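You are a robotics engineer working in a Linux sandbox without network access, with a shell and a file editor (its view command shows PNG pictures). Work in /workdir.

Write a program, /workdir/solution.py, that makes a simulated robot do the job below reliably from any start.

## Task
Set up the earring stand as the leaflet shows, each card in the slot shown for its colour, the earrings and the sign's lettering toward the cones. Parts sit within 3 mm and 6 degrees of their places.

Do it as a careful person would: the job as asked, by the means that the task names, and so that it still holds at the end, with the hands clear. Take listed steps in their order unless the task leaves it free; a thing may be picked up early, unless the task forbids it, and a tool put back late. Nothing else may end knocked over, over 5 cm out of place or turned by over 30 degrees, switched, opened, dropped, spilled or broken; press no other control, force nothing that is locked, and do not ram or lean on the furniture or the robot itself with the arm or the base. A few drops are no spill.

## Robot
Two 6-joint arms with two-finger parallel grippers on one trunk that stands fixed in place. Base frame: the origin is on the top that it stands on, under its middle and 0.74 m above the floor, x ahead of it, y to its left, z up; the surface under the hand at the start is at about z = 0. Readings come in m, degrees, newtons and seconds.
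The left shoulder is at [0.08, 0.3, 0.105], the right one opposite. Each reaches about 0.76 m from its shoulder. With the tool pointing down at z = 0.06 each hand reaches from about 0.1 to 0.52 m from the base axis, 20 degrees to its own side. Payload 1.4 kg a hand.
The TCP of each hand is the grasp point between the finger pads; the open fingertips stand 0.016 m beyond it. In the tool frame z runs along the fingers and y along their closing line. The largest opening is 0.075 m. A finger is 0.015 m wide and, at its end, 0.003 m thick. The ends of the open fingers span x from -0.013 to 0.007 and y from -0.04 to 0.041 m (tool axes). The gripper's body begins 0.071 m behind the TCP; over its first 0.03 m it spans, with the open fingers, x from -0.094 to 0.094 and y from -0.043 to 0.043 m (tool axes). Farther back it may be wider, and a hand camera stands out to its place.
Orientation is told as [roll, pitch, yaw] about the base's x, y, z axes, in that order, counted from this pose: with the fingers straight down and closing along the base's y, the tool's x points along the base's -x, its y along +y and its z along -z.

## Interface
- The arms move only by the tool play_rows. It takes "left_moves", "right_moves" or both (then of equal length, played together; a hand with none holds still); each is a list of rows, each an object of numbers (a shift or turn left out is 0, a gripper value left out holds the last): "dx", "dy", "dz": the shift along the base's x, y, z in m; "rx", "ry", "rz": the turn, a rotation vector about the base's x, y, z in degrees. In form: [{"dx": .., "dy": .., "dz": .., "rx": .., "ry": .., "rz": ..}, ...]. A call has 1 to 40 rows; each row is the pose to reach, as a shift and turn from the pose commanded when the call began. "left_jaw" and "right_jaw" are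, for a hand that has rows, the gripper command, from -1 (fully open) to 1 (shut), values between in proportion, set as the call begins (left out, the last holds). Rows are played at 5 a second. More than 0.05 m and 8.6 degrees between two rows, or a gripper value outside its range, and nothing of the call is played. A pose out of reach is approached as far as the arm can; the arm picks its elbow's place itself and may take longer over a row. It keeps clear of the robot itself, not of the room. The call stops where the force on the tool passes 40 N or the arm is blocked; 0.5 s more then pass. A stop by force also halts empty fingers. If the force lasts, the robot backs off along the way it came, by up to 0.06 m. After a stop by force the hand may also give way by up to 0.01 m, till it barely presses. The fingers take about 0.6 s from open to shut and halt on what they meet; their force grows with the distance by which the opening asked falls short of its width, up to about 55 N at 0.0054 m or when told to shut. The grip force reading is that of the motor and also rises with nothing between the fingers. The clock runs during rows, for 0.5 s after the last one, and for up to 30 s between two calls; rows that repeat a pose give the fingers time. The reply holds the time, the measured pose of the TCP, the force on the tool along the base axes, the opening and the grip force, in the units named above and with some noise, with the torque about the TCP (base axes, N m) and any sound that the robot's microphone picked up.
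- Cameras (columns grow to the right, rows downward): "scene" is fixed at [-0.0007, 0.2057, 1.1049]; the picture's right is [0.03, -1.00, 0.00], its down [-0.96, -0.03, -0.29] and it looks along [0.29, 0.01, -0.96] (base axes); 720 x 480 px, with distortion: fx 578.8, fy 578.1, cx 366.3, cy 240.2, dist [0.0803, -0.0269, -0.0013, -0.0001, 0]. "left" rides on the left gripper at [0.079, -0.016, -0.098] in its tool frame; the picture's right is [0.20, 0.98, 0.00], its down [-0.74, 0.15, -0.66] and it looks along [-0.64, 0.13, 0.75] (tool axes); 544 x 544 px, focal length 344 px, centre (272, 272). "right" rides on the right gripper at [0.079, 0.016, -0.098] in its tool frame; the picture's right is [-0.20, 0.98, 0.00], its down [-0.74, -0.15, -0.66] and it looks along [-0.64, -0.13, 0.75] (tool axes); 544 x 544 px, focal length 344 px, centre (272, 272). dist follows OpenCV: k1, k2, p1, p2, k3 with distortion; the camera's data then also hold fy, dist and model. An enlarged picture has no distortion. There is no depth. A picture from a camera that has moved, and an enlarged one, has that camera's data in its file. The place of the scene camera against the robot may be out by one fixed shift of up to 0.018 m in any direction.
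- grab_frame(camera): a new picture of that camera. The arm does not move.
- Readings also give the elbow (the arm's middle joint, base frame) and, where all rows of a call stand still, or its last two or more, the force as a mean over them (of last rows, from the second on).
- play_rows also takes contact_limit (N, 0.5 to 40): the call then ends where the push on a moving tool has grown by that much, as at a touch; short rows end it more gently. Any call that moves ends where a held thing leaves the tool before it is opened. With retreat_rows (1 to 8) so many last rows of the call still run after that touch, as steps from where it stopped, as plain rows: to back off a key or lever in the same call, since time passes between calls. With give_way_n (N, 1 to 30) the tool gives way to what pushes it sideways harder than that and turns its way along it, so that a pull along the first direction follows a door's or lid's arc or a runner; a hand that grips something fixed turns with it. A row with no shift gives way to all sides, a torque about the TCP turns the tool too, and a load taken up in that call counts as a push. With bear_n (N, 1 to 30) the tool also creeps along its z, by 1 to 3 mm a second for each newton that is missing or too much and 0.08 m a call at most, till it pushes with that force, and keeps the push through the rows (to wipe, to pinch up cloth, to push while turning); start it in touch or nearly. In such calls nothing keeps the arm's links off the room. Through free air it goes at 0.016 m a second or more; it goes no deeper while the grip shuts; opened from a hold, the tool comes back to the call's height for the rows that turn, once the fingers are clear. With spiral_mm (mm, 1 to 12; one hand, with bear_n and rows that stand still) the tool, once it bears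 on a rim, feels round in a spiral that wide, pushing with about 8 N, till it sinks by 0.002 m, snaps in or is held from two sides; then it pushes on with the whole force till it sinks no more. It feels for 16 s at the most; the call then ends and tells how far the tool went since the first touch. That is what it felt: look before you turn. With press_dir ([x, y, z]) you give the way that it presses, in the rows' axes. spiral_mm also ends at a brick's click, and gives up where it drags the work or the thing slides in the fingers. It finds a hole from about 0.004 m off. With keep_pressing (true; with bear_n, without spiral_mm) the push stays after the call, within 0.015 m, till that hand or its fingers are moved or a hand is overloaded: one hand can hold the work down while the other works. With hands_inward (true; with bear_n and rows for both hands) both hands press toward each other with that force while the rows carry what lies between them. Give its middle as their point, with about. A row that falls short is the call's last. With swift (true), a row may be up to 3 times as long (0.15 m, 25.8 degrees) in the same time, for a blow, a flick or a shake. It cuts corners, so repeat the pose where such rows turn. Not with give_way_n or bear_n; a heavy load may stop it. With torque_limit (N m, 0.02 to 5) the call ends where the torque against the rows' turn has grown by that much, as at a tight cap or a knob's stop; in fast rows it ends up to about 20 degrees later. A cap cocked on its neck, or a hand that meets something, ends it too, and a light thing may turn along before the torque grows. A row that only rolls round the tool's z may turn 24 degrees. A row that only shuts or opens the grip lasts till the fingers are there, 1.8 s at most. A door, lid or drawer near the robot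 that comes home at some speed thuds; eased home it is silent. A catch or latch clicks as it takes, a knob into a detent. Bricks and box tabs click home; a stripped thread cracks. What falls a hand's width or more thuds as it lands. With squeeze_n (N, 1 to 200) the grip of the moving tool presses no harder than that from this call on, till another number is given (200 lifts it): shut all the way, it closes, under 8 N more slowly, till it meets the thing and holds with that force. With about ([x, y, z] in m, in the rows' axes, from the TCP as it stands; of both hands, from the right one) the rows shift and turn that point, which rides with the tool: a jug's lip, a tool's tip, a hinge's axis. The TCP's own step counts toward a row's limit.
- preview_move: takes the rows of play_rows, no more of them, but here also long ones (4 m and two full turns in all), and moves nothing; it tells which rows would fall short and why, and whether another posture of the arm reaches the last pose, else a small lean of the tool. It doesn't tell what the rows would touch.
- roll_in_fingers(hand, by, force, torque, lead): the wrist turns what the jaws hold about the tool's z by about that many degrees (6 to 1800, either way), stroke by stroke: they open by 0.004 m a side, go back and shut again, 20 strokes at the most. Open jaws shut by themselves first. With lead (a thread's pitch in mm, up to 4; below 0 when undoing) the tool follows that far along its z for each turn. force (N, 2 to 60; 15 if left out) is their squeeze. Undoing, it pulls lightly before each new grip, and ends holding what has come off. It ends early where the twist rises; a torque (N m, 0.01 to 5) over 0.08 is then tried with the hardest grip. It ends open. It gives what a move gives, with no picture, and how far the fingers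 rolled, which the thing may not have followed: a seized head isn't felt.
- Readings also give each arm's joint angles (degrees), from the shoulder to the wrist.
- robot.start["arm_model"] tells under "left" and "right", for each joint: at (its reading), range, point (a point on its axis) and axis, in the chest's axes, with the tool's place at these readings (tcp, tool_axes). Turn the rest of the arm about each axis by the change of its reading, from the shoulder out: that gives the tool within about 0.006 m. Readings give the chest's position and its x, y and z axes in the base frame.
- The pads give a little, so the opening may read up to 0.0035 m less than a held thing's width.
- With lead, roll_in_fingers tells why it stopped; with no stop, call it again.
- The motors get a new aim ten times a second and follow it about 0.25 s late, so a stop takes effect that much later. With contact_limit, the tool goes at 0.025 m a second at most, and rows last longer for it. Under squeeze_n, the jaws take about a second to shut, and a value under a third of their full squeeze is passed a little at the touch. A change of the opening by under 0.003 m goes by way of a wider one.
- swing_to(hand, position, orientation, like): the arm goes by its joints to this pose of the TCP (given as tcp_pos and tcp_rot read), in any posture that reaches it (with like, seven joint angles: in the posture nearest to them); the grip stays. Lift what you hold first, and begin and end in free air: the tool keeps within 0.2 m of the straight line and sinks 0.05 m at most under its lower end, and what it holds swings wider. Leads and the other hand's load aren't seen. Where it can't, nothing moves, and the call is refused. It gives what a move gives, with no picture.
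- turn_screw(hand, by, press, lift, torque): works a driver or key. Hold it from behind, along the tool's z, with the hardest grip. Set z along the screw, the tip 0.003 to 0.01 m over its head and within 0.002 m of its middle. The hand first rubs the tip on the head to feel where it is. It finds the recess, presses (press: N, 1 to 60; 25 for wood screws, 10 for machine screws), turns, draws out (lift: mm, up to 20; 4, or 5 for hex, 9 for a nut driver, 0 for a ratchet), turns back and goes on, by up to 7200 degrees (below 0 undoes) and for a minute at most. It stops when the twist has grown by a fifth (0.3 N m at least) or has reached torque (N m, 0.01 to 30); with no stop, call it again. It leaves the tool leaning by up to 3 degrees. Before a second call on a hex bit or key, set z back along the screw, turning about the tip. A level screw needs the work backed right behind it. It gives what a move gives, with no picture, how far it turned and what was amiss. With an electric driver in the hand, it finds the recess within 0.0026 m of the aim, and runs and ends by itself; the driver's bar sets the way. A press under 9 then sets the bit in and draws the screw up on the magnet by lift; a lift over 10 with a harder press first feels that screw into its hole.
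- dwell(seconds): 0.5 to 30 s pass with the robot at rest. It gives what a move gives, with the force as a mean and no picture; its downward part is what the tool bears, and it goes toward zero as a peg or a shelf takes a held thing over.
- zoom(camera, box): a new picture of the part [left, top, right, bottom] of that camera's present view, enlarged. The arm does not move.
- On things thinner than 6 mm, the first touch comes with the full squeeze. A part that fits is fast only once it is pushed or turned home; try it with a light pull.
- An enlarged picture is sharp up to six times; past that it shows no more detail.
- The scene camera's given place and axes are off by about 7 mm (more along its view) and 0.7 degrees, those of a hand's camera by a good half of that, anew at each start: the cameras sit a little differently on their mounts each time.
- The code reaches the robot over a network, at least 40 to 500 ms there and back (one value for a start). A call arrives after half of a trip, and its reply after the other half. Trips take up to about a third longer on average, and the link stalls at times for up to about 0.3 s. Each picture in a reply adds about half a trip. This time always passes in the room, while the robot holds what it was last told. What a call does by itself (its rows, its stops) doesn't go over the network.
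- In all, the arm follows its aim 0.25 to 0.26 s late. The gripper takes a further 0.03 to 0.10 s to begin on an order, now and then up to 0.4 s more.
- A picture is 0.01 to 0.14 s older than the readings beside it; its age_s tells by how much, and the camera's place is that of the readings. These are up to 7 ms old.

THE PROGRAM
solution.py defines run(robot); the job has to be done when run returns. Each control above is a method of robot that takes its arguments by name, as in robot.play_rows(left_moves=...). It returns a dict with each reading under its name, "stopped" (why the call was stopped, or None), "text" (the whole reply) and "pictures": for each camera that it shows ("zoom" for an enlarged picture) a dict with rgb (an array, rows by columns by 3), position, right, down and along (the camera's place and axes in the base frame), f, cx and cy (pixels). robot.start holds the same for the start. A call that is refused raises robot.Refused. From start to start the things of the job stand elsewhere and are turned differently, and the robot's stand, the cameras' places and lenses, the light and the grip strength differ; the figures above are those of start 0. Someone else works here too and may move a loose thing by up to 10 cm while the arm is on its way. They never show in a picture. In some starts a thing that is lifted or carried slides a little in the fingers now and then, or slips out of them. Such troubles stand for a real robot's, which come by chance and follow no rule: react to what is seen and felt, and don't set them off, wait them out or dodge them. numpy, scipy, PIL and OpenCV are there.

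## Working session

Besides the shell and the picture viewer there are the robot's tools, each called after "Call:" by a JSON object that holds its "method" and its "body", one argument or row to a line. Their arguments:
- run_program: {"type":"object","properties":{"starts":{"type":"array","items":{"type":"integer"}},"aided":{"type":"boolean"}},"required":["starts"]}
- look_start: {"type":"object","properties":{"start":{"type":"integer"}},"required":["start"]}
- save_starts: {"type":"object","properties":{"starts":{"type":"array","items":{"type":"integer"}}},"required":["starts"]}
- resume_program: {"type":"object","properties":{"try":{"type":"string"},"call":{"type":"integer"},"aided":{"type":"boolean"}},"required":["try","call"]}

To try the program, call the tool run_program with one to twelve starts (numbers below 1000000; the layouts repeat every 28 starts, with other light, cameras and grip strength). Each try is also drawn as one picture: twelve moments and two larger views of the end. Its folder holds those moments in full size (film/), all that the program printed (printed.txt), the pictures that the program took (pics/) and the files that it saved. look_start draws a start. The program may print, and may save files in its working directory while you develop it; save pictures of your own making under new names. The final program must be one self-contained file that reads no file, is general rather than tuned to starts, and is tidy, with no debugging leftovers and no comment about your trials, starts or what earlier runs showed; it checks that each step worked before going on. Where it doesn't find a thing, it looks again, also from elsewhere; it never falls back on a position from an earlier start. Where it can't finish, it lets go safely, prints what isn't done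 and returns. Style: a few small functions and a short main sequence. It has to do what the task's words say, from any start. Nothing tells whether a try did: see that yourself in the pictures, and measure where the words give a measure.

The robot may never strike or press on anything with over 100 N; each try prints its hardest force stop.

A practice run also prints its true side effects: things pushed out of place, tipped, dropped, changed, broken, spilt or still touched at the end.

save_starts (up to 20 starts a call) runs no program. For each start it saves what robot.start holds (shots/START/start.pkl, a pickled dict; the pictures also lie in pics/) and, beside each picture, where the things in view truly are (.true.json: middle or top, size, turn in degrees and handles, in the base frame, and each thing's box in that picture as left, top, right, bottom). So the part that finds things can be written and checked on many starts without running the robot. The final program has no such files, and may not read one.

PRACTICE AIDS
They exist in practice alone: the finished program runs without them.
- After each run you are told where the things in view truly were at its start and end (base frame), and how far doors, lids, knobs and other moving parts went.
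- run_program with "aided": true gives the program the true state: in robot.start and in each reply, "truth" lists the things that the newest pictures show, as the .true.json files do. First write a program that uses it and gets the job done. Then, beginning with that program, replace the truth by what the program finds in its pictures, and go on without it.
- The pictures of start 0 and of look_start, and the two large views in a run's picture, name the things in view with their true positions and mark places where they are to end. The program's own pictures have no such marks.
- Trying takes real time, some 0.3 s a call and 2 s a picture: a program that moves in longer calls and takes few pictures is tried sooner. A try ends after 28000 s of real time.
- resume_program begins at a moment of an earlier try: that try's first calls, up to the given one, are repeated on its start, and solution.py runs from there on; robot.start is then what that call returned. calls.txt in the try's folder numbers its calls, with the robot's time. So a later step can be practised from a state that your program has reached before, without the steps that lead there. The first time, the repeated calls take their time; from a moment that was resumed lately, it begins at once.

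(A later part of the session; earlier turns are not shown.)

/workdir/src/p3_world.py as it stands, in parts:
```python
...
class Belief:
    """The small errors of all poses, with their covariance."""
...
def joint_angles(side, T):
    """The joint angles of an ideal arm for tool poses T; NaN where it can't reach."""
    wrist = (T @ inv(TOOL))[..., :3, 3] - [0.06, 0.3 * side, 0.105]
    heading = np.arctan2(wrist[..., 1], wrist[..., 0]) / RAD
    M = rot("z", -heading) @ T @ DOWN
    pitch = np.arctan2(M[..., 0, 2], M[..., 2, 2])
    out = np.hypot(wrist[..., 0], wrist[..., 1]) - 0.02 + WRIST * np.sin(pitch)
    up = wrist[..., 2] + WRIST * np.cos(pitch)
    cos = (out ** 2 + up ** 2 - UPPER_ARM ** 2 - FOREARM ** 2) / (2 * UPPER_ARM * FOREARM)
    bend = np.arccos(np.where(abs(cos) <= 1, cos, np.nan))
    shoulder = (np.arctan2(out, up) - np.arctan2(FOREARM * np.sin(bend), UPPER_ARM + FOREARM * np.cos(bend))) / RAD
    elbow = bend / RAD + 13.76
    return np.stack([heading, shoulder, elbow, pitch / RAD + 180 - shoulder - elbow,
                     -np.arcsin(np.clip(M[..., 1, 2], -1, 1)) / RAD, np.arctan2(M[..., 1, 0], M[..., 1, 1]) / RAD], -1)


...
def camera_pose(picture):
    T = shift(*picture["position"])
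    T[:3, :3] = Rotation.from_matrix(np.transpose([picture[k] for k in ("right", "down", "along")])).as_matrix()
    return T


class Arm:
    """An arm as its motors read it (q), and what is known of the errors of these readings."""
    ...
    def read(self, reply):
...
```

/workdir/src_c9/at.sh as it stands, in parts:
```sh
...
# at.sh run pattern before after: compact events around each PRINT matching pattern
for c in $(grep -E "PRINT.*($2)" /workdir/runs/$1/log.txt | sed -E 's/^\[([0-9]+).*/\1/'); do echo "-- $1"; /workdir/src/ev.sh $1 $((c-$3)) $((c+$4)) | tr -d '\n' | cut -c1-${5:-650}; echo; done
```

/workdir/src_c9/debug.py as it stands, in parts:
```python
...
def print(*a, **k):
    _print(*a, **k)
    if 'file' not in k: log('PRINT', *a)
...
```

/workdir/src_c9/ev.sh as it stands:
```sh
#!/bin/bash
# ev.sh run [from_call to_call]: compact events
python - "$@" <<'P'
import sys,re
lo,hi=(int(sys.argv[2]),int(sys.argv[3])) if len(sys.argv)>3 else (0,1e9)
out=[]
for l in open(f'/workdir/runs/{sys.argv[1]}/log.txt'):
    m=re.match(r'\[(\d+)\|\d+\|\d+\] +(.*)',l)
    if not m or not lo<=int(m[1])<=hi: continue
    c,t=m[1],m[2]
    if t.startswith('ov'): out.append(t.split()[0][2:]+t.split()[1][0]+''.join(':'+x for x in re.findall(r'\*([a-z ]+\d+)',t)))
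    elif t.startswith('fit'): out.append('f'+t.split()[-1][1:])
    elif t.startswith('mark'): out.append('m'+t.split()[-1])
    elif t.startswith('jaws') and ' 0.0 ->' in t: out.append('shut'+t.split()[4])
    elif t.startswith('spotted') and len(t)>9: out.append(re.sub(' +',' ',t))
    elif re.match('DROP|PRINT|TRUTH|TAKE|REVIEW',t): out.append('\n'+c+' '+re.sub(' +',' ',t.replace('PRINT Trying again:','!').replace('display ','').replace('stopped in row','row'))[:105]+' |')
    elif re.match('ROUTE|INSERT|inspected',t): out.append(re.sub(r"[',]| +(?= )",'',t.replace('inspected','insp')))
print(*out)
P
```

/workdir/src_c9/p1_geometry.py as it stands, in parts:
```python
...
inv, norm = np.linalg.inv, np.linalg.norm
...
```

```bash
cd /workdir/src; cat p5_plan.py
```

```text
# ---------------------------------------------------------------- planning

Grip = namedtuple("Grip", "pose width cost")
Way = namedtuple("Way", "cost path gap floor")
Step = namedtuple("Step", "arm grip meeting")
Seat = namedtuple("Seat", "pose supports", defaults=[()])
LINKS = len(LINK_SPHERES)
JOINT_REACH = np.array([0.35, 0.35, 0.3, 0.22, 0.17, 0.1]) * RAD
BERTH, OPEN, FAR, SHALLOW = 0.014, 0.022, 0.04, 0.012
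BACKING = shift(z=[0, -0.015, -0.035, -0.06])
MAKESHIFT = 15  # grips that cost so much only serve to take up a part that has fallen
REACHES = np.cumsum(np.linspace(0.003, 0.009, 16))


def gauge(bench, arm, load=None, skip=()):
    """A function that tells for postures how far the arm, with a load of points in the tool's axes, keeps from all else."""
    things = [(thing.shape, inv(thing.pose()).astype(np.float32)) for thing in bench.placed() + [bench.fence]
              if thing.parent is not arm and thing not in (bench.table, *skip)]
    others, widths = [each[:3 if bench.other(arm) in skip else None] for each in bench.other(arm).spheres()]

    def clearance(q, opening=None):
        middles, radii = arm.spheres(q, opening, load)
        middles, radii = middles.astype(np.float32), radii.astype(np.float32)
        gaps = (norm(middles[:, LINKS:, None] - middles[:, None, :6], axis=-1) - radii[LINKS:, None] - radii[:6]).min((1, 2))
        points, sizes = middles[:, 2:].reshape(-1, 3), np.tile(radii[2:], len(q))
        rows, owners = np.ascontiguousarray(points.T), np.arange(len(points)) // (len(radii) - 2)
        barred = [norm((q - posture) * JOINT_REACH, axis=1) / 2 - 0.005 for posture in arm.barred]
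        gaps = np.minimum.reduce([2 * (gaps - 0.016), wrist_reach(q) - 0.035, *barred]).clip(None, FAR)
        for shape, back in things:
            local = back[:3, :3] @ rows + back[:3, 3:]
            outside = np.maximum(np.float32(shape.low[:, None]) - local, local - np.float32(shape.high[:, None])).max(0)
            near = np.flatnonzero((outside - sizes).reshape(len(q), len(radii) - 2) < gaps[:, None])
            if len(near):
                np.minimum.at(gaps, owners[near], shape.distance(local[:, near].T) - sizes[near])
        near = np.flatnonzero(cdist(points, others[widths > 0.02]).min(1) < 0.18)
        np.minimum.at(gaps, owners[near], (cdist(points[near], others) - widths).min(1) - sizes[near])
        return gaps

    return clearance


def lazy_route(costs, verify, patience):
    """The cheapest chain from node 0 to node 1, where verify gives a link's true cost once it is needed."""
    verified = set()
    for _ in range(patience):
        before = dijkstra(costs, indices=0, return_predecessors=True)[1]
        if before[1] < 0:
            return None
        chain = [1]
        while chain[0]:
            chain.insert(0, before[chain[0]])
        links = [link for link in zip(chain, chain[1:]) if link not in verified]
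        if not links:
            return chain
        for link in links:
            costs[link] = verify(*link)
            verified.add(link)
    return None


def straight(a, b):
    """Postures on the way between two, a few millimetres apart."""
    return np.linspace(a, b, int(norm((b - a) * JOINT_REACH) / 0.007) + 2)


def random_postures(count):
    return rng.uniform([-110, -75, 30, -70, -75, -112], [110, 60, 165, 85, 75, 112], (count, 6))


def exits(clearance, arm, q, count=40):
    """Short ways from a posture out into the open, the best first; they are made of straight moves of the tool."""
    def rank(cost, gap):
        return cost - 30 * np.minimum(gap, OPEN) - (gap > OPEN)

    gap = clearance(q[None])[0]
    ways = [Way(0, q[None], gap, min(gap - 0.001, 0.7 * gap, BERTH))]
    for stage in range(5):
        if stage and sum(way.gap > OPEN for way in ways) > 2:
            break
        for way in sorted(ways, key=lambda way: rank(way.cost * rng.random(), way.gap) - 0.01 * stage * len(way.path) * rng.random())[:3]:
            T, moves = arm.frames(way.path[-1])[-1], rng.normal(size=(count, 6)) * rng.random((count, 1)) * [1, 1, 1, 3, 3, 3]
            share = rng.random(count)
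            moves[:5], share[:5] = 0, np.linspace(0, 1, 5)
            moves[:, :3] += np.outer(share, [0, 0, 1]) - np.outer(1 - share, T[:3, 2])
            moves /= norm(moves * [1, 1, 1, 0.1, 0.1, 0.1], axis=1, keepdims=True)
            steps = (moves[:, None] * REACHES[:, None]).reshape(-1, 6)
            lines = arm.solve(shift(*T[:3, 3]) @ twist(steps) @ shift(*-T[:3, 3]) @ T)
            gaps, k = np.full(len(lines), -1.0), joint_room(lines) > min(1, joint_room(q))
            gaps[k] = clearance(lines[k])
            for line, row in zip(lines.reshape(count, -1, 6), gaps.reshape(count, -1)):
                gained = np.maximum.accumulate(row.clip(None, OPEN))
                free = np.logical_and.accumulate(row >= np.maximum(way.floor, np.minimum(gained / 2, gained - 0.0005)))
                lengths = norm(np.diff(np.vstack([way.path[-1:], line[free]]), axis=0) * JOINT_REACH, axis=1)
                costs = way.cost + np.cumsum(lengths * hardship(row[free]))
                if free.any() and lengths.max() < 0.05:
                    ways += [Way(costs[end], np.vstack([way.path, line[:end + 1]]), row[end], max(way.floor, min(row[end] / 2, row[end] - 0.0005, OPEN / 2)))
                             for end in {np.argmin(rank(costs * weight, row[free])) for weight in (1, -0.1 * (row[free].max() < OPEN) + 0.001)}]
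    return sorted(ways, key=lambda way: rank(way.cost, way.gap))[:25]


def hardship(gaps):
    return 0.06 / (np.maximum(gaps, 0) + 0.003)


def load_points(arm):
    return arm.load and apply(inv(arm.pose()) @ arm.load.pose(), arm.load.kind.filling)


def find_path(bench, arm, goal):
    """Postures from the present one to the goal that keep clear of everything, and their clearances."""
    clearance = gauge(bench, arm, load_points(arm))
    direct = straight(arm.q, goal)
    gaps = clearance(direct)
    if gaps[-1] < -0.001:
        raise NoWay("the goal is blocked")
    if gaps.min() > 0.025 or len(direct) < 14 and gaps.min() > gaps[[0, -1]].min() - 0.0007:
        return direct, gaps
    ways = [exits(clearance, arm, q) for q in (arm.q, goal)]
    doors = ways[0] + ways[1]

    def verify(i, j):
        if i == 0 or j == 1:
            return costs[i, j]
        way = straight(nodes[i], nodes[j])
        needed = np.minimum(0.8 * room[[i, j]] + 0.2 * cdist(way * JOINT_REACH, scaled[[i, j]]), BERTH).min(1)
        for k in (slice(len(way) % 5, None, 5), slice(None))[len(way) < 12:]:
            gaps = clearance(way[k])
            if (gaps < needed[k]).any():
                away = norm(scaled - way[k][np.argmin(gaps - needed[k])] * JOINT_REACH, axis=1)
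                costs[:] += 0.4 * np.exp((lengths - away - away[:, None]) / 0.012)
                return np.inf
        return lengths[i, j] * hardship(gaps).mean() + 0.01

    for count in (50, 200):
        blend = arm.q + rng.random((2 * count, 1)) * (goal - arm.q)
        blend += rng.random((2 * count, 1)) * (random_postures(2 * count) * [0, 1, 1, 1, 1, 1] + blend * [1, 0, 0, 0, 0, 0] - blend)
        raised = arm.solve(shift(z=np.linspace(0.03, 0.2, 8))[:, None] @ arm.frames(np.array([way[0][1][-1] for way in ways]))[-1])
        nodes = np.vstack([raised.reshape(-1, 6), blend, random_postures(count)])
        nodes = nodes[joint_room(nodes) > 1]
        nodes = np.vstack([arm.q, goal, *[door[1][-1] for door in doors], nodes[clearance(nodes) > OPEN]])
        scaled, room = nodes * JOINT_REACH, clearance(nodes)
        lengths = cdist(scaled, scaled)
        costs = lengths * (1.5 + lengths) + lengths.clip(0, 0.1) * (hardship(room) + hardship(room)[:, None]) + 0.01
        costs[:2], costs[:, :2] = np.inf, np.inf
        costs[0, 2:2 + len(ways[0])] = [door[0] + 0.001 for door in ways[0]]
        costs[2 + len(ways[0]):2 + len(doors), 1] = [door[0] + 0.001 for door in ways[1]]
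        chain = lazy_route(costs, verify, 6 * count)
        if chain:
            path = np.vstack([doors[chain[1] - 2][1]] + [straight(nodes[i], nodes[j])[1:] for i, j in zip(chain[1:], chain[2:-1])]
                             + [doors[chain[-2] - 2][1][-2::-1]])
            return path, clearance(path)
    raise NoWay("no free way was found")


def grips(shape, *groups):
    """All ways to hold a shape, from groups of (closing axis, width, cost, points to close on, how far the TCP stays back)."""
    turns = (rot("y", np.arange(0, 360, 15))[:, None] @ rot("z", [0, 180]) @ DOWN).reshape(-1, 4, 4)
    hand, found = hand_spheres(1), []
    for axes, width, cost, points, back in groups:
        spheres = apply(BACKING, hand[:, :3] + hand[:, 4:] * [0, (width + 3) * MM, 0])
        for point in np.array(points) * MM:
            poses = shift(*point) @ axes @ turns @ shift(z=-back * MM)
            for stage in spheres:
                gaps = shape.distance(apply(poses, stage).reshape(-1, 3)).reshape(-1, len(hand)) - hand[:, 3]
                poses = poses[gaps.min(1) > MM]
            found += [(pose, width * MM, cost + 8 * norm(point - shape.middle)) for pose in poses]
    return Grip(*map(np.array, zip(*found)))


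def standoff(part, grip):
    """How far the TCP stays from the part; shallow grips hold by the very fingertips, which are first set on the ground."""
    return part.shape.distance(grip.pose[..., :3, 3].reshape(-1, 3))


def lift(part):
    """How far a part is first raised straight up: out of its slot, or just off the ground."""
    return part.kind.rise if part.parent or part.kind.stands else 0.006


def pose_costs(bench, arm, part, grip, poses, rise):
    """How awkward it is to hold the part at these poses by these grips and to raise it from there."""
    tools = poses @ grip.pose
    q = arm.solve(np.array([tools, shift(z=rise) @ tools, tools @ shift(z=-0.04)]))
    room = np.minimum(joint_room(q), np.nan_to_num(q[..., 2]) - 22)
    costs = np.where(room[:2].min(0) > 2, np.clip(12 - room[:2].min(0), 0, None) / 4 + (room[2] < 2), np.inf)
    clearance = gauge(bench, arm, skip=(part, bench.other(arm)))
    for which, weight in ((0, 1), (1, 0.5), (2, 0.5)):
        k = np.flatnonzero(np.isfinite(costs) & (room[which] > 0))
        if len(k):
            gaps = clearance(q[which, k], grip.width[k] + 0.008)
            if not which:
                shut = clearance(q[0, k], grip.width[k])
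                gaps = np.minimum(gaps, shut - 0.0015 * (shut < gaps - 0.0005))
            costs[k] += weight * np.clip(0.014 - gaps, 0, None) / 0.006
            costs[k[gaps < 0.0015]] += 3 if which == 2 else np.inf
    return costs


def sight_costs(arm, part, grip):
    """How badly the hand's own camera sees the part's mating points with these grips."""
    points = apply(inv(grip.pose @ arm.camera.pivot), part.kind.mates)
    slopes = points[..., :2] / np.maximum(points[..., 2:], 1e-3)
    return 1.5 * ((abs(slopes) > 0.72).any(-1) | (slopes[..., 1] > 0.25)).mean(-1)


def seat_costs(bench, arm, part, grip, seats):
    """For each grip the cost of its best way into one of the seats, and the seat and the part's pose in it."""
    best, choice = np.full(len(grip.pose), np.inf), [None] * len(grip.pose)
    for seat in seats:
        for turn, extra in part.kind.turns:
            k = np.flatnonzero(best > extra)
            costs = extra + pose_costs(bench, arm, part, pick(grip, k), bench.plinth.pose() @ seat.pose @ turn, part.kind.rise)
            for i, cost in zip(k, costs):
                if cost < best[i]:
                    best[i], choice[i] = cost, (seat, turn)
    slant = 1 + grip.pose[:, 2, 2]
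    return best + 2 * slant + 20 * (standoff(part, grip) > SHALLOW) + sight_costs(arm, part, grip), choice


def failure_costs(arm, part, grip):
    """A cost for grips like those that have gone wrong before."""
    return sum(8 * np.exp(-norm(change(pose, grip.pose) / [0.03, 0.03, 0.03, 0.7, 0.7, 0.7], axis=1))
               for hand, pose in part.failures if hand is arm)


def pick(grip, which):
    return Grip(*[column[which] for column in grip])


def hands_gap(giver, held, taker, wanted, every=1):
    """The gap between a hand that holds a part and one that comes for it, for each pair of grips."""
    a = apply(held.pose, giver.hand_points(held.width + 0.008))[..., ::every, :]
    b = apply(wanted.pose, taker.hand_points(wanted.width + 0.008))[..., ::every, :]
    radii = giver.hand[::every, 3, None] + taker.hand[::every, 3]
    return np.array([(cdist(b.reshape(-1, 3), one).reshape(len(b), -1, len(one)) - radii.T).min((1, 2)) for one in a])


def meeting(bench, part, giver, held, wanted):
    """A posture in which the giver can pass the part to the other hand's grip, and its cost."""
    taker = bench.other(giver)
    leaving, coming = [Grip(grip.pose @ BACKING, np.full(len(BACKING), grip.width + 0.008), 0) for grip in (held, wanted)]
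    gaps = hands_gap(giver, leaving, taker, coming)
    if min(gaps[0].min(), gaps[:, 0].min()) < 0.005:
        return None, np.inf
    own, tools = giver.offers
    tools = tools @ inv(held.pose) @ wanted.pose
    k = np.flatnonzero(joint_room(joint_angles(taker.side, tools)) > 5)
    own, tools = own[k], tools[k]
    other, back = taker.solve(tools), taker.solve(tools @ shift(z=-0.045))
    room = np.minimum.reduce([joint_room(own), joint_room(other), joint_room(back), np.nan_to_num(other[:, 2]) - 25])
    for i in [i for i in np.argsort(-room)[:12] if room[i] > 5]:
        load = apply(inv(held.pose), part.kind.filling)
        skip = part, giver, taker
        (a, ra), (b, rb) = giver.spheres(own[i], held.width), taker.spheres(other[i], wanted.width)
        between = cdist(a, b) - ra[:, None] - rb
        gap = min(between[:LINKS].min(), between[:, :LINKS].min(), (cdist(apply(giver.frames(own[i])[-1], load), b) - rb)[:, :LINKS].min(),
                  gauge(bench, giver, load, skip)(own[[i]], held.width)[0],
                  gauge(bench, taker, None, skip)(np.array([other[i], back[i]]), wanted.width + 0.02).min())
        if gap > 0.02:
            return own[i], max(15 - room[i], 0) / 10 + max(0.02 - between.min(), 0) / 0.02
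    return None, np.inf


def distances(bench, points, *skip):
    """How far each point is from the nearest thing."""
    return np.min([thing.shape.distance(apply(inv(thing.pose()), points.reshape(-1, 3)))
                   for thing in bench.placed() if thing not in skip], axis=0).reshape(points.shape[:-1])


def plan_slides(bench, part):
    """Level shifts that nothing bars, and their costs: it is good to end in the open, where a hand can grip the part."""
    points = apply(part.pose(), rng.choice(part.shape.grid, 60))
    moves = apply(rot("z", np.arange(0, 360, 15)), box(np.arange(0, 0.125, 0.01), [0], [0]))
    gaps = distances(bench, points + moves[..., None, :] + [0, 0, 0.004], part).min(2)
    moves = moves[:, 2:][np.logical_and.accumulate(gaps > min(0, gaps[0, 0]) - 0.001, axis=1)[:, 2:]]
    moves = rng.permutation(moves)[:60]
    room = distances(bench, points + moves[:, None] + [0, 0, 0.02], part, bench.table).min(1).clip(0, 0.08)
    reach = norm(abs(part.middle() + moves)[:, :2] - [0.06, 0.3], axis=1)
    grip = part.kind.grips
    grip = pick(grip, rng.permutation(np.flatnonzero((part.pose() @ grip.pose)[:, 2, 2] < -0.3))[:400])
    choice = [sum(np.isfinite(pose_costs(bench, arm, part, grip, shift(*move + [0, 0, 0.002]) @ part.pose(), lift(part))).sum()
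                  for arm in bench.arms) for move in moves]
    return moves, 2 * (abs(reach - 0.3) - 0.07).clip(0, None) - room + 1 / (np.array(choice) + 2) + 0.02 * rng.random(len(moves))


def plan_drag(bench, part, arm, moves, costs, count=40000):
    """A pose in which the shut fingers touch the top of a part, a shift by which they can draw it, and the cost."""
    if not len(moves):
        return (np.inf,) * 4
    eye, back = part.middle() + [0, 0, 50], inv(part.pose())
    rays = apply(part.pose(), part.shape.middle + 0.85 * (rng.choice(part.shape.grid, count) - part.shape.middle)) - eye
    tops = eye + part.shape.cast(apply(back, eye[None])[0], rays @ back[:3, :3].T)[0].clip(0, 2)[:, None] * rays
    heading, slant, roll = rng.uniform(0, (360, 85, 360), (count, 3)).T
    poses = shift(*tops.T) @ rot("z", heading) @ rot("y", slant) @ rot("z", roll) @ DOWN @ shift(z=-0.017)
    which = rng.integers(len(moves), size=count)
    moves, costs = moves[which], costs[which] + slant / 2000 + norm(tops - part.middle(), axis=1) / 3
    moves[:, 2] = -(distances(bench, tops + moves, part) - np.min(part.shape.high - part.shape.low)).clip(0, 0.025)
    q = arm.solve(np.array([shift(*(share * moves + [0, 0, 0.007]).T) @ poses for share in (0, 0.3, 0.65, 1)]))
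    k = np.flatnonzero(joint_room(q).min(0) > 4)[:6000]
    for postures, skip in zip(q, ([], [part], [part], [part])):
        k = k[gauge(bench, arm, skip=[*skip, bench.other(arm)])(postures[k], 0) > 0.003] if len(k) else k
    return min(((costs[i], arm, poses[i], moves[i]) for i in k), key=lambda plan: plan[0], default=(np.inf,) * 4)


def spare_seats(bench, part, count=8):
    """Free, level places on the table or a board where the part could stand for a while."""
    low, high = part.shape.low, part.shape.high
    poses = shift(*rng.uniform((0.12, -0.4), (0.45, 0.55), (600, 2)).T, rng.choice([0, 0.009], 600)) @ rot("z", rng.uniform(0, 360, 600))
    poses = poses[distances(bench, apply(poses, box(*np.c_[low, high][:2], [-0.003])), part).max(1) < 0]
    around = box(*[np.arange(a - 0.02, b + 0.025, 0.008) for a, b in zip(low[:2], high)], [0.004])
    return [Seat(inv(bench.plinth.pose()) @ pose) for pose in poses[distances(bench, apply(poses, around), part).min(1) > 0][:count]]


def promising_grips(bench, arm, part, seats):
    """A choice of grips for one hand, the costs to begin and to end with each, and how it ends."""
    def best(count, *costs):
        return np.unique([np.argsort(cost + 3 * rng.random(len(cost)))[:count] for cost in costs])

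    grip = part.kind.grips
    if part.parent:
        grip = pick(grip, grip.cost < MAKESHIFT)
    if part.parent is arm:
        grip = Grip(*map(np.concatenate, zip(grip, pick(Grip(inv(part.pose()) @ arm.pose(), np.array(arm.width), np.array(0)), None))))
    start = np.full(len(grip.pose), np.inf)
    if part.parent is arm:
        start[-1] = 0
    elif part.parent not in bench.arms:
        start = pose_costs(bench, arm, part, grip, part.pose(), lift(part)) + grip.cost + failure_costs(arm, part, grip)
    k = best(3000 // len(part.kind.turns), start, grip.cost)
    grip, start = pick(grip, k), start[k]
    end, choices = seat_costs(bench, arm, part, grip, seats)
    grip, end = grip._replace(cost=grip.cost + failure_costs(arm, part, grip)), end + failure_costs(arm, part, grip)
    k = np.union1d(best(50, start, end + grip.cost, grip.cost), np.argmin(start + end))
    return pick(grip, k), start[k], end[k], [choices[i] for i in k]


def plan_route(bench, part, seats):
    """The grips by which the part gets into a seat, or first to a spare one; that seat with the part's turn; the cost."""
    def verify(i, j):
        if min(i, j) < 2 or max(i, j) >= len(steps):
            return costs[i, j]
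        meetings[i, j], extra = meeting(bench, part, steps[i][0], steps[i][1], steps[j][1])
        return costs[i, j] + extra - 1

    nodes, starts, ends, choices = zip(*[promising_grips(bench, arm, part, seats) for arm in bench.arms])
    steps = [None, None] + [(arm, pick(grip, i)) for arm, grip in zip(bench.arms, nodes) for i in range(len(grip.pose))]
    costs, hands = np.full((len(steps) + 8,) * 2, np.inf), np.split(np.arange(2, len(steps)), [len(starts[0])])
    costs[0, np.concatenate(hands)], costs[np.concatenate(hands), 1] = np.concatenate(starts) + 0.01, np.concatenate(ends) + 0.01
    endings, meetings = {(i, 1): choice for i, choice in enumerate(sum(choices, []), 2)}, {}
    if (costs[0] + costs[:, 1]).min() > 8:
        passing = np.where(hands_gap(bench.arms[0], nodes[0], bench.arms[1], nodes[1], 4) > 0.008, 7.0, np.inf)
        costs[np.ix_(*hands)], costs[np.ix_(*hands[::-1])] = passing + nodes[1].cost, passing.T + nodes[0].cost
        for j, spare in enumerate(spare_seats(bench, part) if part.kind.stands else [], len(steps)):
            for arm, grip, k in zip(bench.arms, nodes, hands):
                costs[k, j], ways = seat_costs(bench, arm, part, grip, [spare])
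                costs[j, k] = 7 + grip.cost + pose_costs(bench, arm, part, grip, bench.plinth.pose() @ spare.pose, part.kind.rise)
                endings.update({(i, j): way for i, way in zip(k, ways)})
    chain = lazy_route(costs, verify, 600)
    if not chain:
        return None, None, np.inf
    links = list(zip(chain, chain[1:]))
    last = [link in endings for link in links].index(True)
    return [Step(*steps[j], meetings.get((i, j))) for i, j in links[:last]], endings[links[last]], sum(costs[link] for link in links)
```

```bash
cd /workdir/runs; sed -n 395,425p 023_start139/log.txt | cut -c1-330
```

```text
[285|1413|212] TAKE yellow card left at [-0.  -9.5 45.5] z [ 0.   0.9 -0.5] x [0.  0.5 0.9]
[286|1414|212]      jaws l 56.0 -> 55.5 0.0
[287|1422|213]      l 40 follow err [ 0.1 -0.1  2. ] F [0.4, -1.4, 1.2] op 55.5  
[288|1424|213]   ov99 left plin100 card95 *yell93 red 100 gree77 pink29 
[289|1427|213]      l 9 follow err [0.7 0.8 1. ] F [0.7, 0.2, 0.5] op 55.5  
[290|1429|214]   ov100 left card87 *yell100 red 100 pink35 
[291|1430|214]      l 1 glide err [-0.3  0.2  0.3] F [-2.1, 1.9, -1.0] op 55.5  
[292|1432|214]      jaws l 0.0 -> 47.0 35.8
[293|1434|214]      l 2 glide err [ 0.5 -0.9  0.5] F [0.0, -0.3, -0.3] op 47.0  
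[294|1436|215]   ov101 left card88 red 100 gree86 pink48 *yell90 
[295|1441|215]   ov102 left card89 *yell100 red 100 gree100 pink52 
[295|1441|215]      mark 0.00
[295|1441|215]      mark 0.00
[295|1441|215]      mark 0.00
[295|1441|215]      mark 0.00
[297|1465|218]      l 55 follow err [ 1.1  1.1 -0.2] F [0.9, -1.8, 2.7] op 47.0  
[298|1469|219]   ov103 scene card91 *yell98 
[298|1469|219]      mark 0.00
[298|1469|219]      mark 0.06
[298|1469|219]      mark 0.00
[298|1469|219]      mark 0.68
[298|1471|219] ROUTE yellow card ['left', 'right', 'left'] 17.5
[298|1523|236]      l 75 follow err [-205.6   90.   582.7] F [0.9, -1.8, 2.7] op 47.0  
[298|1523|236] PRINT Trying again: the goal is out of reach
[298|1523|236] RECOVER yellow card [('hand_over', 1932), ('travel', 1461), ('follow', 2312), ('follow', 1444), ('drive', 2233), ('drive', 1415)]
[299|1543|236]   ov104 left *yell100 
[300|1545|236]      jaws r 35.5 -> 35.4 0.1
[300|1654|286]      l 56 follow err [  30.  -456.7  433. ] F [-0.2, 0.6, -0.2] op 47.0  
[300|1654|286] PRINT Trying again: Trouble('the goal is out of reach')
[300|1655|287] ROUTE yellow card ['left', 'right', 'left'] 17.6
[300|1689|304]      l 90 follow err [-330.5   33.   489.1] F [-0.2, 0.6, -0.2] op 47.0  
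```

```bash
cd /workdir/runs/023_start139; ls | head; ls pics | tail -4; tail -5 calls.txt | cut -c1-400; cd /workdir/src; cat build.sh; cat th.py | head -40; cat p1_geometry.py | sed -n 1,60p
```

```text
calls.txt
film
film.png
log.txt
ov001.jpg
ov002.jpg
ov003.jpg
ov004.jpg
ov005.jpg
ov006.jpg
354_left.json
354_left.png
357_left.json
357_left.png
308 923.8 s play_rows
309 954.0 s grab_frame
310 955.1 s play_rows
311 969.8 s grab_frame
312 970.9 s play_rows
#!/bin/bash
# usage: build.sh [extra files...]  (no args = final)
cd /workdir/src; cat p[1-9]_*.py "$@" > /workdir/solution.py; python -c "import ast;ast.parse(open('/workdir/solution.py').read())" && wc -l /workdir/solution.py
# dry run from a logged state: th.py run:view:part ...
import time
exec(open('/workdir/src/tf.py').read().replace("endswith('tf.py')","endswith('no')"));exec(open('/workdir/src/sim.py').read().split('\n',1)[1])
from collections import Counter
for _n in ("side","rail","card","sign"): globals()[_n+"_kind"]=(lambda k:lambda:k)(KINDS[_n])
def state(arg):
    run,n,name=arg.replace('+',' ').split(':');d={d['n']:d for d in pickle.load(open(f'/workdir/runs/{run}/views.pkl','rb'))}[int(n)]
    b=Bench(R0(0));steps=leaflet_steps(b);part=None
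    for t in b.things: t.pivot=None
    for n,P,par in d['things']:
        t=next((t for t in b.things if t.name==n and t.pivot is None),None)
        if t and par not in('left','right'):
            t.put(None,P,np.zeros(6))
            if n==name and not par: part=t
    fence_off(b,0);part.rests=part.kind.falls
    for a in b.arms: setq(a,[0,-70,150,20,0,0],0)
    free=lambda se:all(norm(t.pose()[:3,3]-(b.plinth.pose()@se.pose)[:3,3])>.01 for t in b.placed() if t.kind)
    return b,part,next([x for x in se if free(x)] for st in steps for p,se in st if p is part and any(map(free,se)))
def blockers(b,part):
    g=part.kind.grips;out=[]
    for a in b.arms:
        q=a.solve(part.pose()@g.pose);k=np.flatnonzero(joint_room(q)>2)
        if not len(k): continue
        gaps=gauge(b,a,skip=(part,b.other(a)))(q[k],g.width[k]+.008);n=np.isfinite(pose_costs(b,a,part,g,part.pose(),lift(part))).sum()
        out.append('%s reach %d ok %d best: %s'%(a.name[0],len(k),n,' / '.join('w%.0f %s'%(g.width[k[i]]*1e3,why(b,a,q[k[i]],g.width[k[i]]+.008,(part,))) for i in np.argsort(-gaps)[:2])))
    return '\n   '.join(out)
if sys.argv[0].endswith('th.py'):
  for arg in sys.argv[1:]:
    b,part,seats=state(arg);r=plan_route(b,part,seats)
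    print(arg,part.middle()*1e3,'up',part.pose()[2,:3],r[0] and [(x.arm.name[0],x.grip.width) for x in r[0]],'\n  ',blockers(b,part),flush=True)
    if not r[0] or len(sys.argv)<3:
        t=time.time();S=plan_slides(b,part);t1=time.time()-t
        for a in b.arms:
            c,_,P,m=plan_drag(b,part,a,*S)
            if c<9: print('   drag',a.name[0],'%.2f'%c,'move',(m*1e3).round(),'z',P[:3,2].round(1),'best slide %.2f'%S[1].min(),'t %.0f %.0f'%(t1,time.time()-t))
"""Sets up the earring stand.

A Kalman filter holds the poses of all things and the errors of the arms and cameras; it is fed by
matching the things' edges in pictures. Each part is found, picked up, passed to the other hand
where needed, felt into its seat and checked there.
Lengths are in m and angles in degrees, except that shapes and spreads are written in mm.
"""
from collections import namedtuple
from contextlib import suppress

import cv2
import numpy as np
from scipy.linalg import block_diag
from scipy.optimize import linear_sum_assignment
from scipy.sparse.csgraph import dijkstra
from scipy.spatial import ConvexHull
from scipy.spatial.distance import cdist
from scipy.spatial.transform import Rotation

MM, RAD = 1e-3, np.pi / 180
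UNITS = np.array([MM, MM, MM, RAD, RAD, RAD])
EYE = np.eye(4)
inv, norm = np.linalg.inv, np.linalg.norm
rng = np.random.default_rng(0)


class Trouble(Exception):
    """A step didn't go as planned."""


class NoWay(Trouble):
    """A move can't be planned; nothing has moved."""


class NotFound(Trouble):
    """A long search has come to nothing."""


FAULTS = (Trouble, ValueError, IndexError)  # the last two: a fit or a plan had nothing to work on


# ---------------------------------------------------------------- geometry

def shift(x=0, y=0, z=0):
    x, y, z = np.broadcast_arrays(x, y, z)
    T = np.zeros(x.shape + (4, 4)) + EYE
    T[..., 0, 3], T[..., 1, 3], T[..., 2, 3] = x, y, z
    return T


def rot(axis, degrees):
    angle = np.asarray(degrees, float) * RAD
    i, j = {"x": (1, 2), "y": (2, 0), "z": (0, 1)}[axis]
    T = np.zeros(angle.shape + (4, 4)) + EYE
    T[..., i, i] = T[..., j, j] = np.cos(angle)
    T[..., j, i], T[..., i, j] = np.sin(angle), -np.sin(angle)
    return T


def twist(v):
```

```bash
cd /workdir/src; export OMP_NUM_THREADS=1; cat > /tmp/a.py <<'E'
import json,glob
exec(''.join(open(f).read() for f in sorted(glob.glob('/workdir/src/p[1-3]_*.py'))))
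np.set_printoptions(precision=2,suppress=True)
import pickle
p=json.load(open('/workdir/runs/023_start139/pics/357_left.json'))
s=pickle.load(open('/workdir/shots/0/start.pkl','rb'))
a=Arm(Belief(),'left',s)
T=camera_pose(p)@inv(a.camera.pivot)
print(T,joint_angles(1,T))
E
python /tmp/a.py; cat sim.py | head -30
```

```text
[[ 0.5  -0.61 -0.62  0.09]
 [ 0.63  0.74 -0.22  0.09]
 [ 0.59 -0.28  0.76  0.76]
 [ 0.    0.    0.    1.  ]] [ -61.39    6.9    54.22  291.36  -40.34 -103.77]
exec(open('/workdir/src/fake.py').read())
class Fake:
    class Refused(Exception): pass
    def __init__(s,n):
        s.start=dict(R0(n).start);s.start['truth']=truth_of(n);s.r={k:v for k,v in s.start.items() if k!='pictures'};s.r['stopped']=None;s.r['text']='';s.rows=0;s.calls=0
        s.T={}
        for h in ('left','right'):
            a,b,c=s.r[h+'_tcp_rot'];s.T[h]=shift(*s.r[h+'_tcp_pos'])@rot('z',c)@rot('y',b)@rot('x',a)@DOWN
    def play_rows(s,**k):
        s.calls+=1
        for h in s.T:
            if h+'_moves' in k:
                R=np.array([[r[c] for c in ('dx','dy','dz','rx','ry','rz')] for r in k[h+'_moves']]);s.rows+=len(R)
                P=np.array([s.T[h]]+[changed(s.T[h],r*[1,1,1,RAD,RAD,RAD]) for r in R]);d=change(P[:-1],P[1:])
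                assert len(R)<=40 and norm(d[:,:3],axis=1).max()<.05 and norm(d[:,3:],axis=1).max()<8.6*RAD,(len(R),d)
                s.T[h]=P[-1];s.r[h+'_tcp_pos']=P[-1][:3,3];s.r[h+'_tcp_rot']=Rotation.from_matrix((P[-1]@DOWN)[:3,:3]).as_euler('xyz',True)
                if h+'_jaw' in k: s.r[h+'_opening']=(1-k[h+'_jaw'])/2*.075 if k[h+'_jaw']<1 else s.width
        return s.r
    def grab_frame(s,camera): return dict(pictures={camera:s.start['pictures'][camera]})
    def zoom(s,camera,box): return dict(pictures={'zoom':s.start['pictures'][camera]})

def why(b,arm,q,op=None,skip=()):
    allt=b.placed()+[b.other(arm),b.fence];own=gauge(b,arm,load_points(arm),allt)(q[None],op)[0]
    r={t.name:gauge(b,arm,load_points(arm),[u for u in allt if u is not t])(q[None],op)[0] for t in allt if t not in skip}
    return ('own %.0f '%(own*1e3))*int(own<.03)+' '.join('%s %.0f'%(n,g*1e3) for n,g in r.items() if g<min(own,.02))
```

```bash
cd /workdir/src; python - <<'E'
exec(open('ed.py').read())
import inspect
print(open('ed.py').read())
E
sed -i 's|return np.stack(\[heading, shoulder, elbow, pitch / RAD + 180 - shoulder - elbow,|return np.stack([heading, shoulder, elbow, (pitch / RAD - shoulder - elbow) % 360 - 180,|' p3_world.py; grep -n "% 360" p3_world.py; grep -n "REVIEW\|INSERT cone\|TAKE cone" ../runs/023_start151/log.txt; c=$(grep -m1 "TAKE cone" ../runs/023_start151/log.txt | sed -E 's/^\[([0-9]+).*/\1/'); ./ev.sh 023_start151 $((c-5)) 9999 | cut -c1-900
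```

```text
def sub(f,a,b):
    s=open(f).read();assert s.count(a)==1,(f,a,s.count(a));open(f,'w').write(s.replace(a,b))
def between(f,a,b,new):
    s=open(f).read();i=s.index(a);j=s.index(b,i) if b else len(s);open(f,'w').write(s[:i]+new+s[j:])

122:    return np.stack([heading, shoulder, elbow, (pitch / RAD - shoulder - elbow) % 360 - 180,
1376:[913|4235|674] TAKE cone left at [-2.8  1.6 29.1] z [ 0.2 -0.1 -1. ] x [ 0.8 -0.5  0.3]
1385:[921|4259|676] INSERT cone
1402:[935|4322|697] TAKE cone right at [ 0.   0.  29.5] z [ 0.  0. -1.] x [-1.   0.2  0. ]
1412:[944|4343|700] INSERT cone
1442:[967|4405|709] REVIEW
1443:[967|4405|709] REVIEW
291l:sign99 292l:sign100 ROUTE cone [right] 13.4 ROUTE cone [left] 3.0 
913 TAKE cone left at [-2.8 1.6 29.1] z [ 0.2 -0.1 -1. ] x [ 0.8 -0.5 0.3] | 293l:cone87 294l:cone92 shut26.7 295l:cone100 INSERT cone 296l:cone88 297s 298l:cone90 299s 300l:cone77 301l:cone99 ROUTE cone [right] 16.3 
935 TAKE cone right at [ 0. 0. 29.5] z [ 0. 0. -1.] x [-1. 0.2 0. ] | 302r:cone83 303r:cone72 shut26.1 304r:cone95 INSERT cone 305r:cone98 306s:plin100 307r:cone100 308s:plin97 309r:cone86 
958 ! the right arm was stopped: out of reach | 310s:plin100 
964 TRUTH ring cone [0.173, -0.306, 0.027] 94.0 0 [0.0, 0.054] | 
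964 TRUTH ring cone [0.216, 0.243, 0.049] -163.0 0 [0.022, 0.076] | 311r:cone83 312r:cone93 insp cone True [ 176.5 -312.1 29. ] yaw 122 up 1.00 
967 REVIEW | 
967 REVIEW | 313s 
971 PRINT The stand is set up. |
```

```bash
cd /workdir/src; sed -n 1402,1460p ../runs/023_start151/log.txt | cut -c1-260
```

```text
[935|4322|697] TAKE cone right at [ 0.   0.  29.5] z [ 0.  0. -1.] x [-1.   0.2  0. ]
[936|4323|697]      jaws r 54.0 -> 53.5 0.1
[937|4329|697]      r 21 follow err [ 1.  -1.4  0.4] F [-0.4, 0.0, 0.1] op 53.5  
[938|4331|698]   ov302 right card72 *cone83 
[939|4334|698]      r 7 follow err [1.4 1.4 0.7] F [-0.4, -1.4, 0.7] op 53.5  
[940|4336|699]   ov303 right card73 *cone72 
[941|4337|699]      r 1 glide err [-0.3  0.2  0.8] F [1.2, 1.6, 0.1] op 53.5  
[942|4339|699]      jaws r 0.0 -> 26.1 35.4
[943|4341|699]      r 4 glide err [0.5 0.4 1.2] F [-0.3, 0.5, 0.3] op 26.1  
[944|4343|700]   ov304 right card73 *cone95 
[944|4343|700] INSERT cone
[945|4348|700]      r 9 follow err [ 2.  -0.  -0.1] F [0.1, -0.7, 0.4] op 26.1 rel [ -6.2 -13.3  27.1   0.2  -0.2   0.1] 
[946|4349|701]   ov305 right card56 *cone98 rel [ -6.3 -13.2  27.5  -0.   -0.4   0.1]
[947|4351|701]   ov306 scene *plin100 card63 part72 side99 side93 rail100 rail94 sign99 blac100 gree100 pink100 rel [ -6.3 -13.2  27.5  -0.   -0.4   0.1]
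[948|4353|701]      r 3 follow err [ 1.5  0.6 -0.9] F [0.9, 0.7, 0.1] op 26.1 rel [-0.3 -1.8 18.2 -0.4 -0.   0.1] 
[949|4355|701]   ov307 right card54 *cone100 rel [-0.3 -1.7 18.4 -0.5 -0.2  0.1]
[950|4357|702]   ov308 scene *plin97 card49 part71 side97 side97 rail100 rail91 sign89 blac100 pink100 rel [-0.3 -1.7 18.4 -0.5 -0.2  0.1]
[951|4359|702]      r 1 glide err [-0.1  1.1 -1.2] F [-0.5, -1.0, 0.5] op 26.1 rel [ 1.1 -0.5 16.8  0.2 -0.1  0.2] 
[952|4360|702]      r 1 glide err [ 0.8  0.6 -0. ] F [0.3, 0.2, -0.8] op 26.1 rel [ 0.4 -1.4 18.  -0.6  0.1  0.3] 
[953|4364|702]      r 10 rub err [-0.7  0.9  0.8] F [0.3, -1.6, 0.1] op 26.1 rel [ 0.9  0.2  6.9 -0.  -0.   0.1] 
[954|4366|702]      r 5 rub err [-0.4  0.6  2.3] F [-1.1, 1.6, 6.3] op 26.1 rel [ 1.  -0.1  1.2 -0.2 -0.1  0.1] 
[955|4369|702]      r 5 rub err [-0.4  0.6  5. ] F [0.0, 1.4, 8.0] op 25.9 rel [ 0.8  0.   1.  -0.  -0.   0.1] 
[956|4370|702]   ov309 right card59 *cone86 rel [ 0.9  0.   1.2 -0.2 -0.5  0.1]
[957|4372|702]      jaws r 46.0 -> 45.7 0.1
[958|4373|702]      r 9 follow err [ -1.4   0.1 -61.2] F [0.0, -0.8, -0.2] op 45.7 rel [ 0.  0.  0.  0. -0. 20.]  right hand out of reach, approached as far as the arm can: row 1 (row 1: the arm would meet the robot's body; short by 0.003 m and 0.0 degrees)
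[958|4373|702] PRINT Trying again: the right arm was stopped: out of reach
[958|4373|702] RECOVER cone [('step_back', 1488), ('follow', 2312), ('follow', 1444), ('drive', 2233), ('drive', 1420), ('play', 1408)]
[959|4374|702]      jaws l 71.9 -> 71.6 0.0
[960|4375|703]      jaws r 63.7 -> 64.0 0.1
[961|4378|703]      r 11 follow err [ 0.6  0.3 -0.3] F [-0.1, -0.4, -0.7] op 64.0  
[962|4384|703]      r 22 follow err [-0.2  0.2  1.4] F [0.9, 0.6, 0.1] op 64.0  
[963|4387|704]   ov310 scene *plin100 card38 part81 side96 side93 rail94 rail90 sign97 blac100 gree100 pink100 
[963|4387|704] RELOCATE cone
[964|4393|705]      r 16 follow err [-0.2  1.8 -0.1] F [0.3, 0.1, -0.2] op 64.0  
[964|4394|705]       TRUTH ring cone [0.173, -0.306, 0.027] 94.0 0 [0.0, 0.054]
[964|4394|705]       TRUTH ring cone [0.216, 0.243, 0.049] -163.0 0 [0.022, 0.076]
[965|4395|706]   ov311 right card81 *cone83 
[966|4403|708]      r 18 follow err [0.8 0.6 0.3] F [-0.3, -1.0, 0.3] op 64.0  
[967|4405|709]   ov312 right card88 *cone93 
[967|4405|709]    inspected cone True [ 176.5 -312.1   29. ] yaw 122 up 1.00
[967|4405|709] REVIEW
[967|4405|709] REVIEW
[968|4410|709]      l 26 follow err [-0.8 -0.3 -0.5] F [-0.8, 0.3, -0.2] op 71.6  
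[969|4414|709]      r 17 follow err [-0.  -0.6  0.9] F [0.5, -1.6, 0.1] op 64.0  
[970|4416|710]   ov313 scene plin98 card41 part74 side96 side93 rail99 rail87 sign98 blac100 gree100 pink95 
[971|4421|710]      l 24 follow err [-0.1 -1.3  0. ] F [0.1, -1.5, -3.2] op 71.6  
[971|4421|710] PRINT The stand is set up.
```

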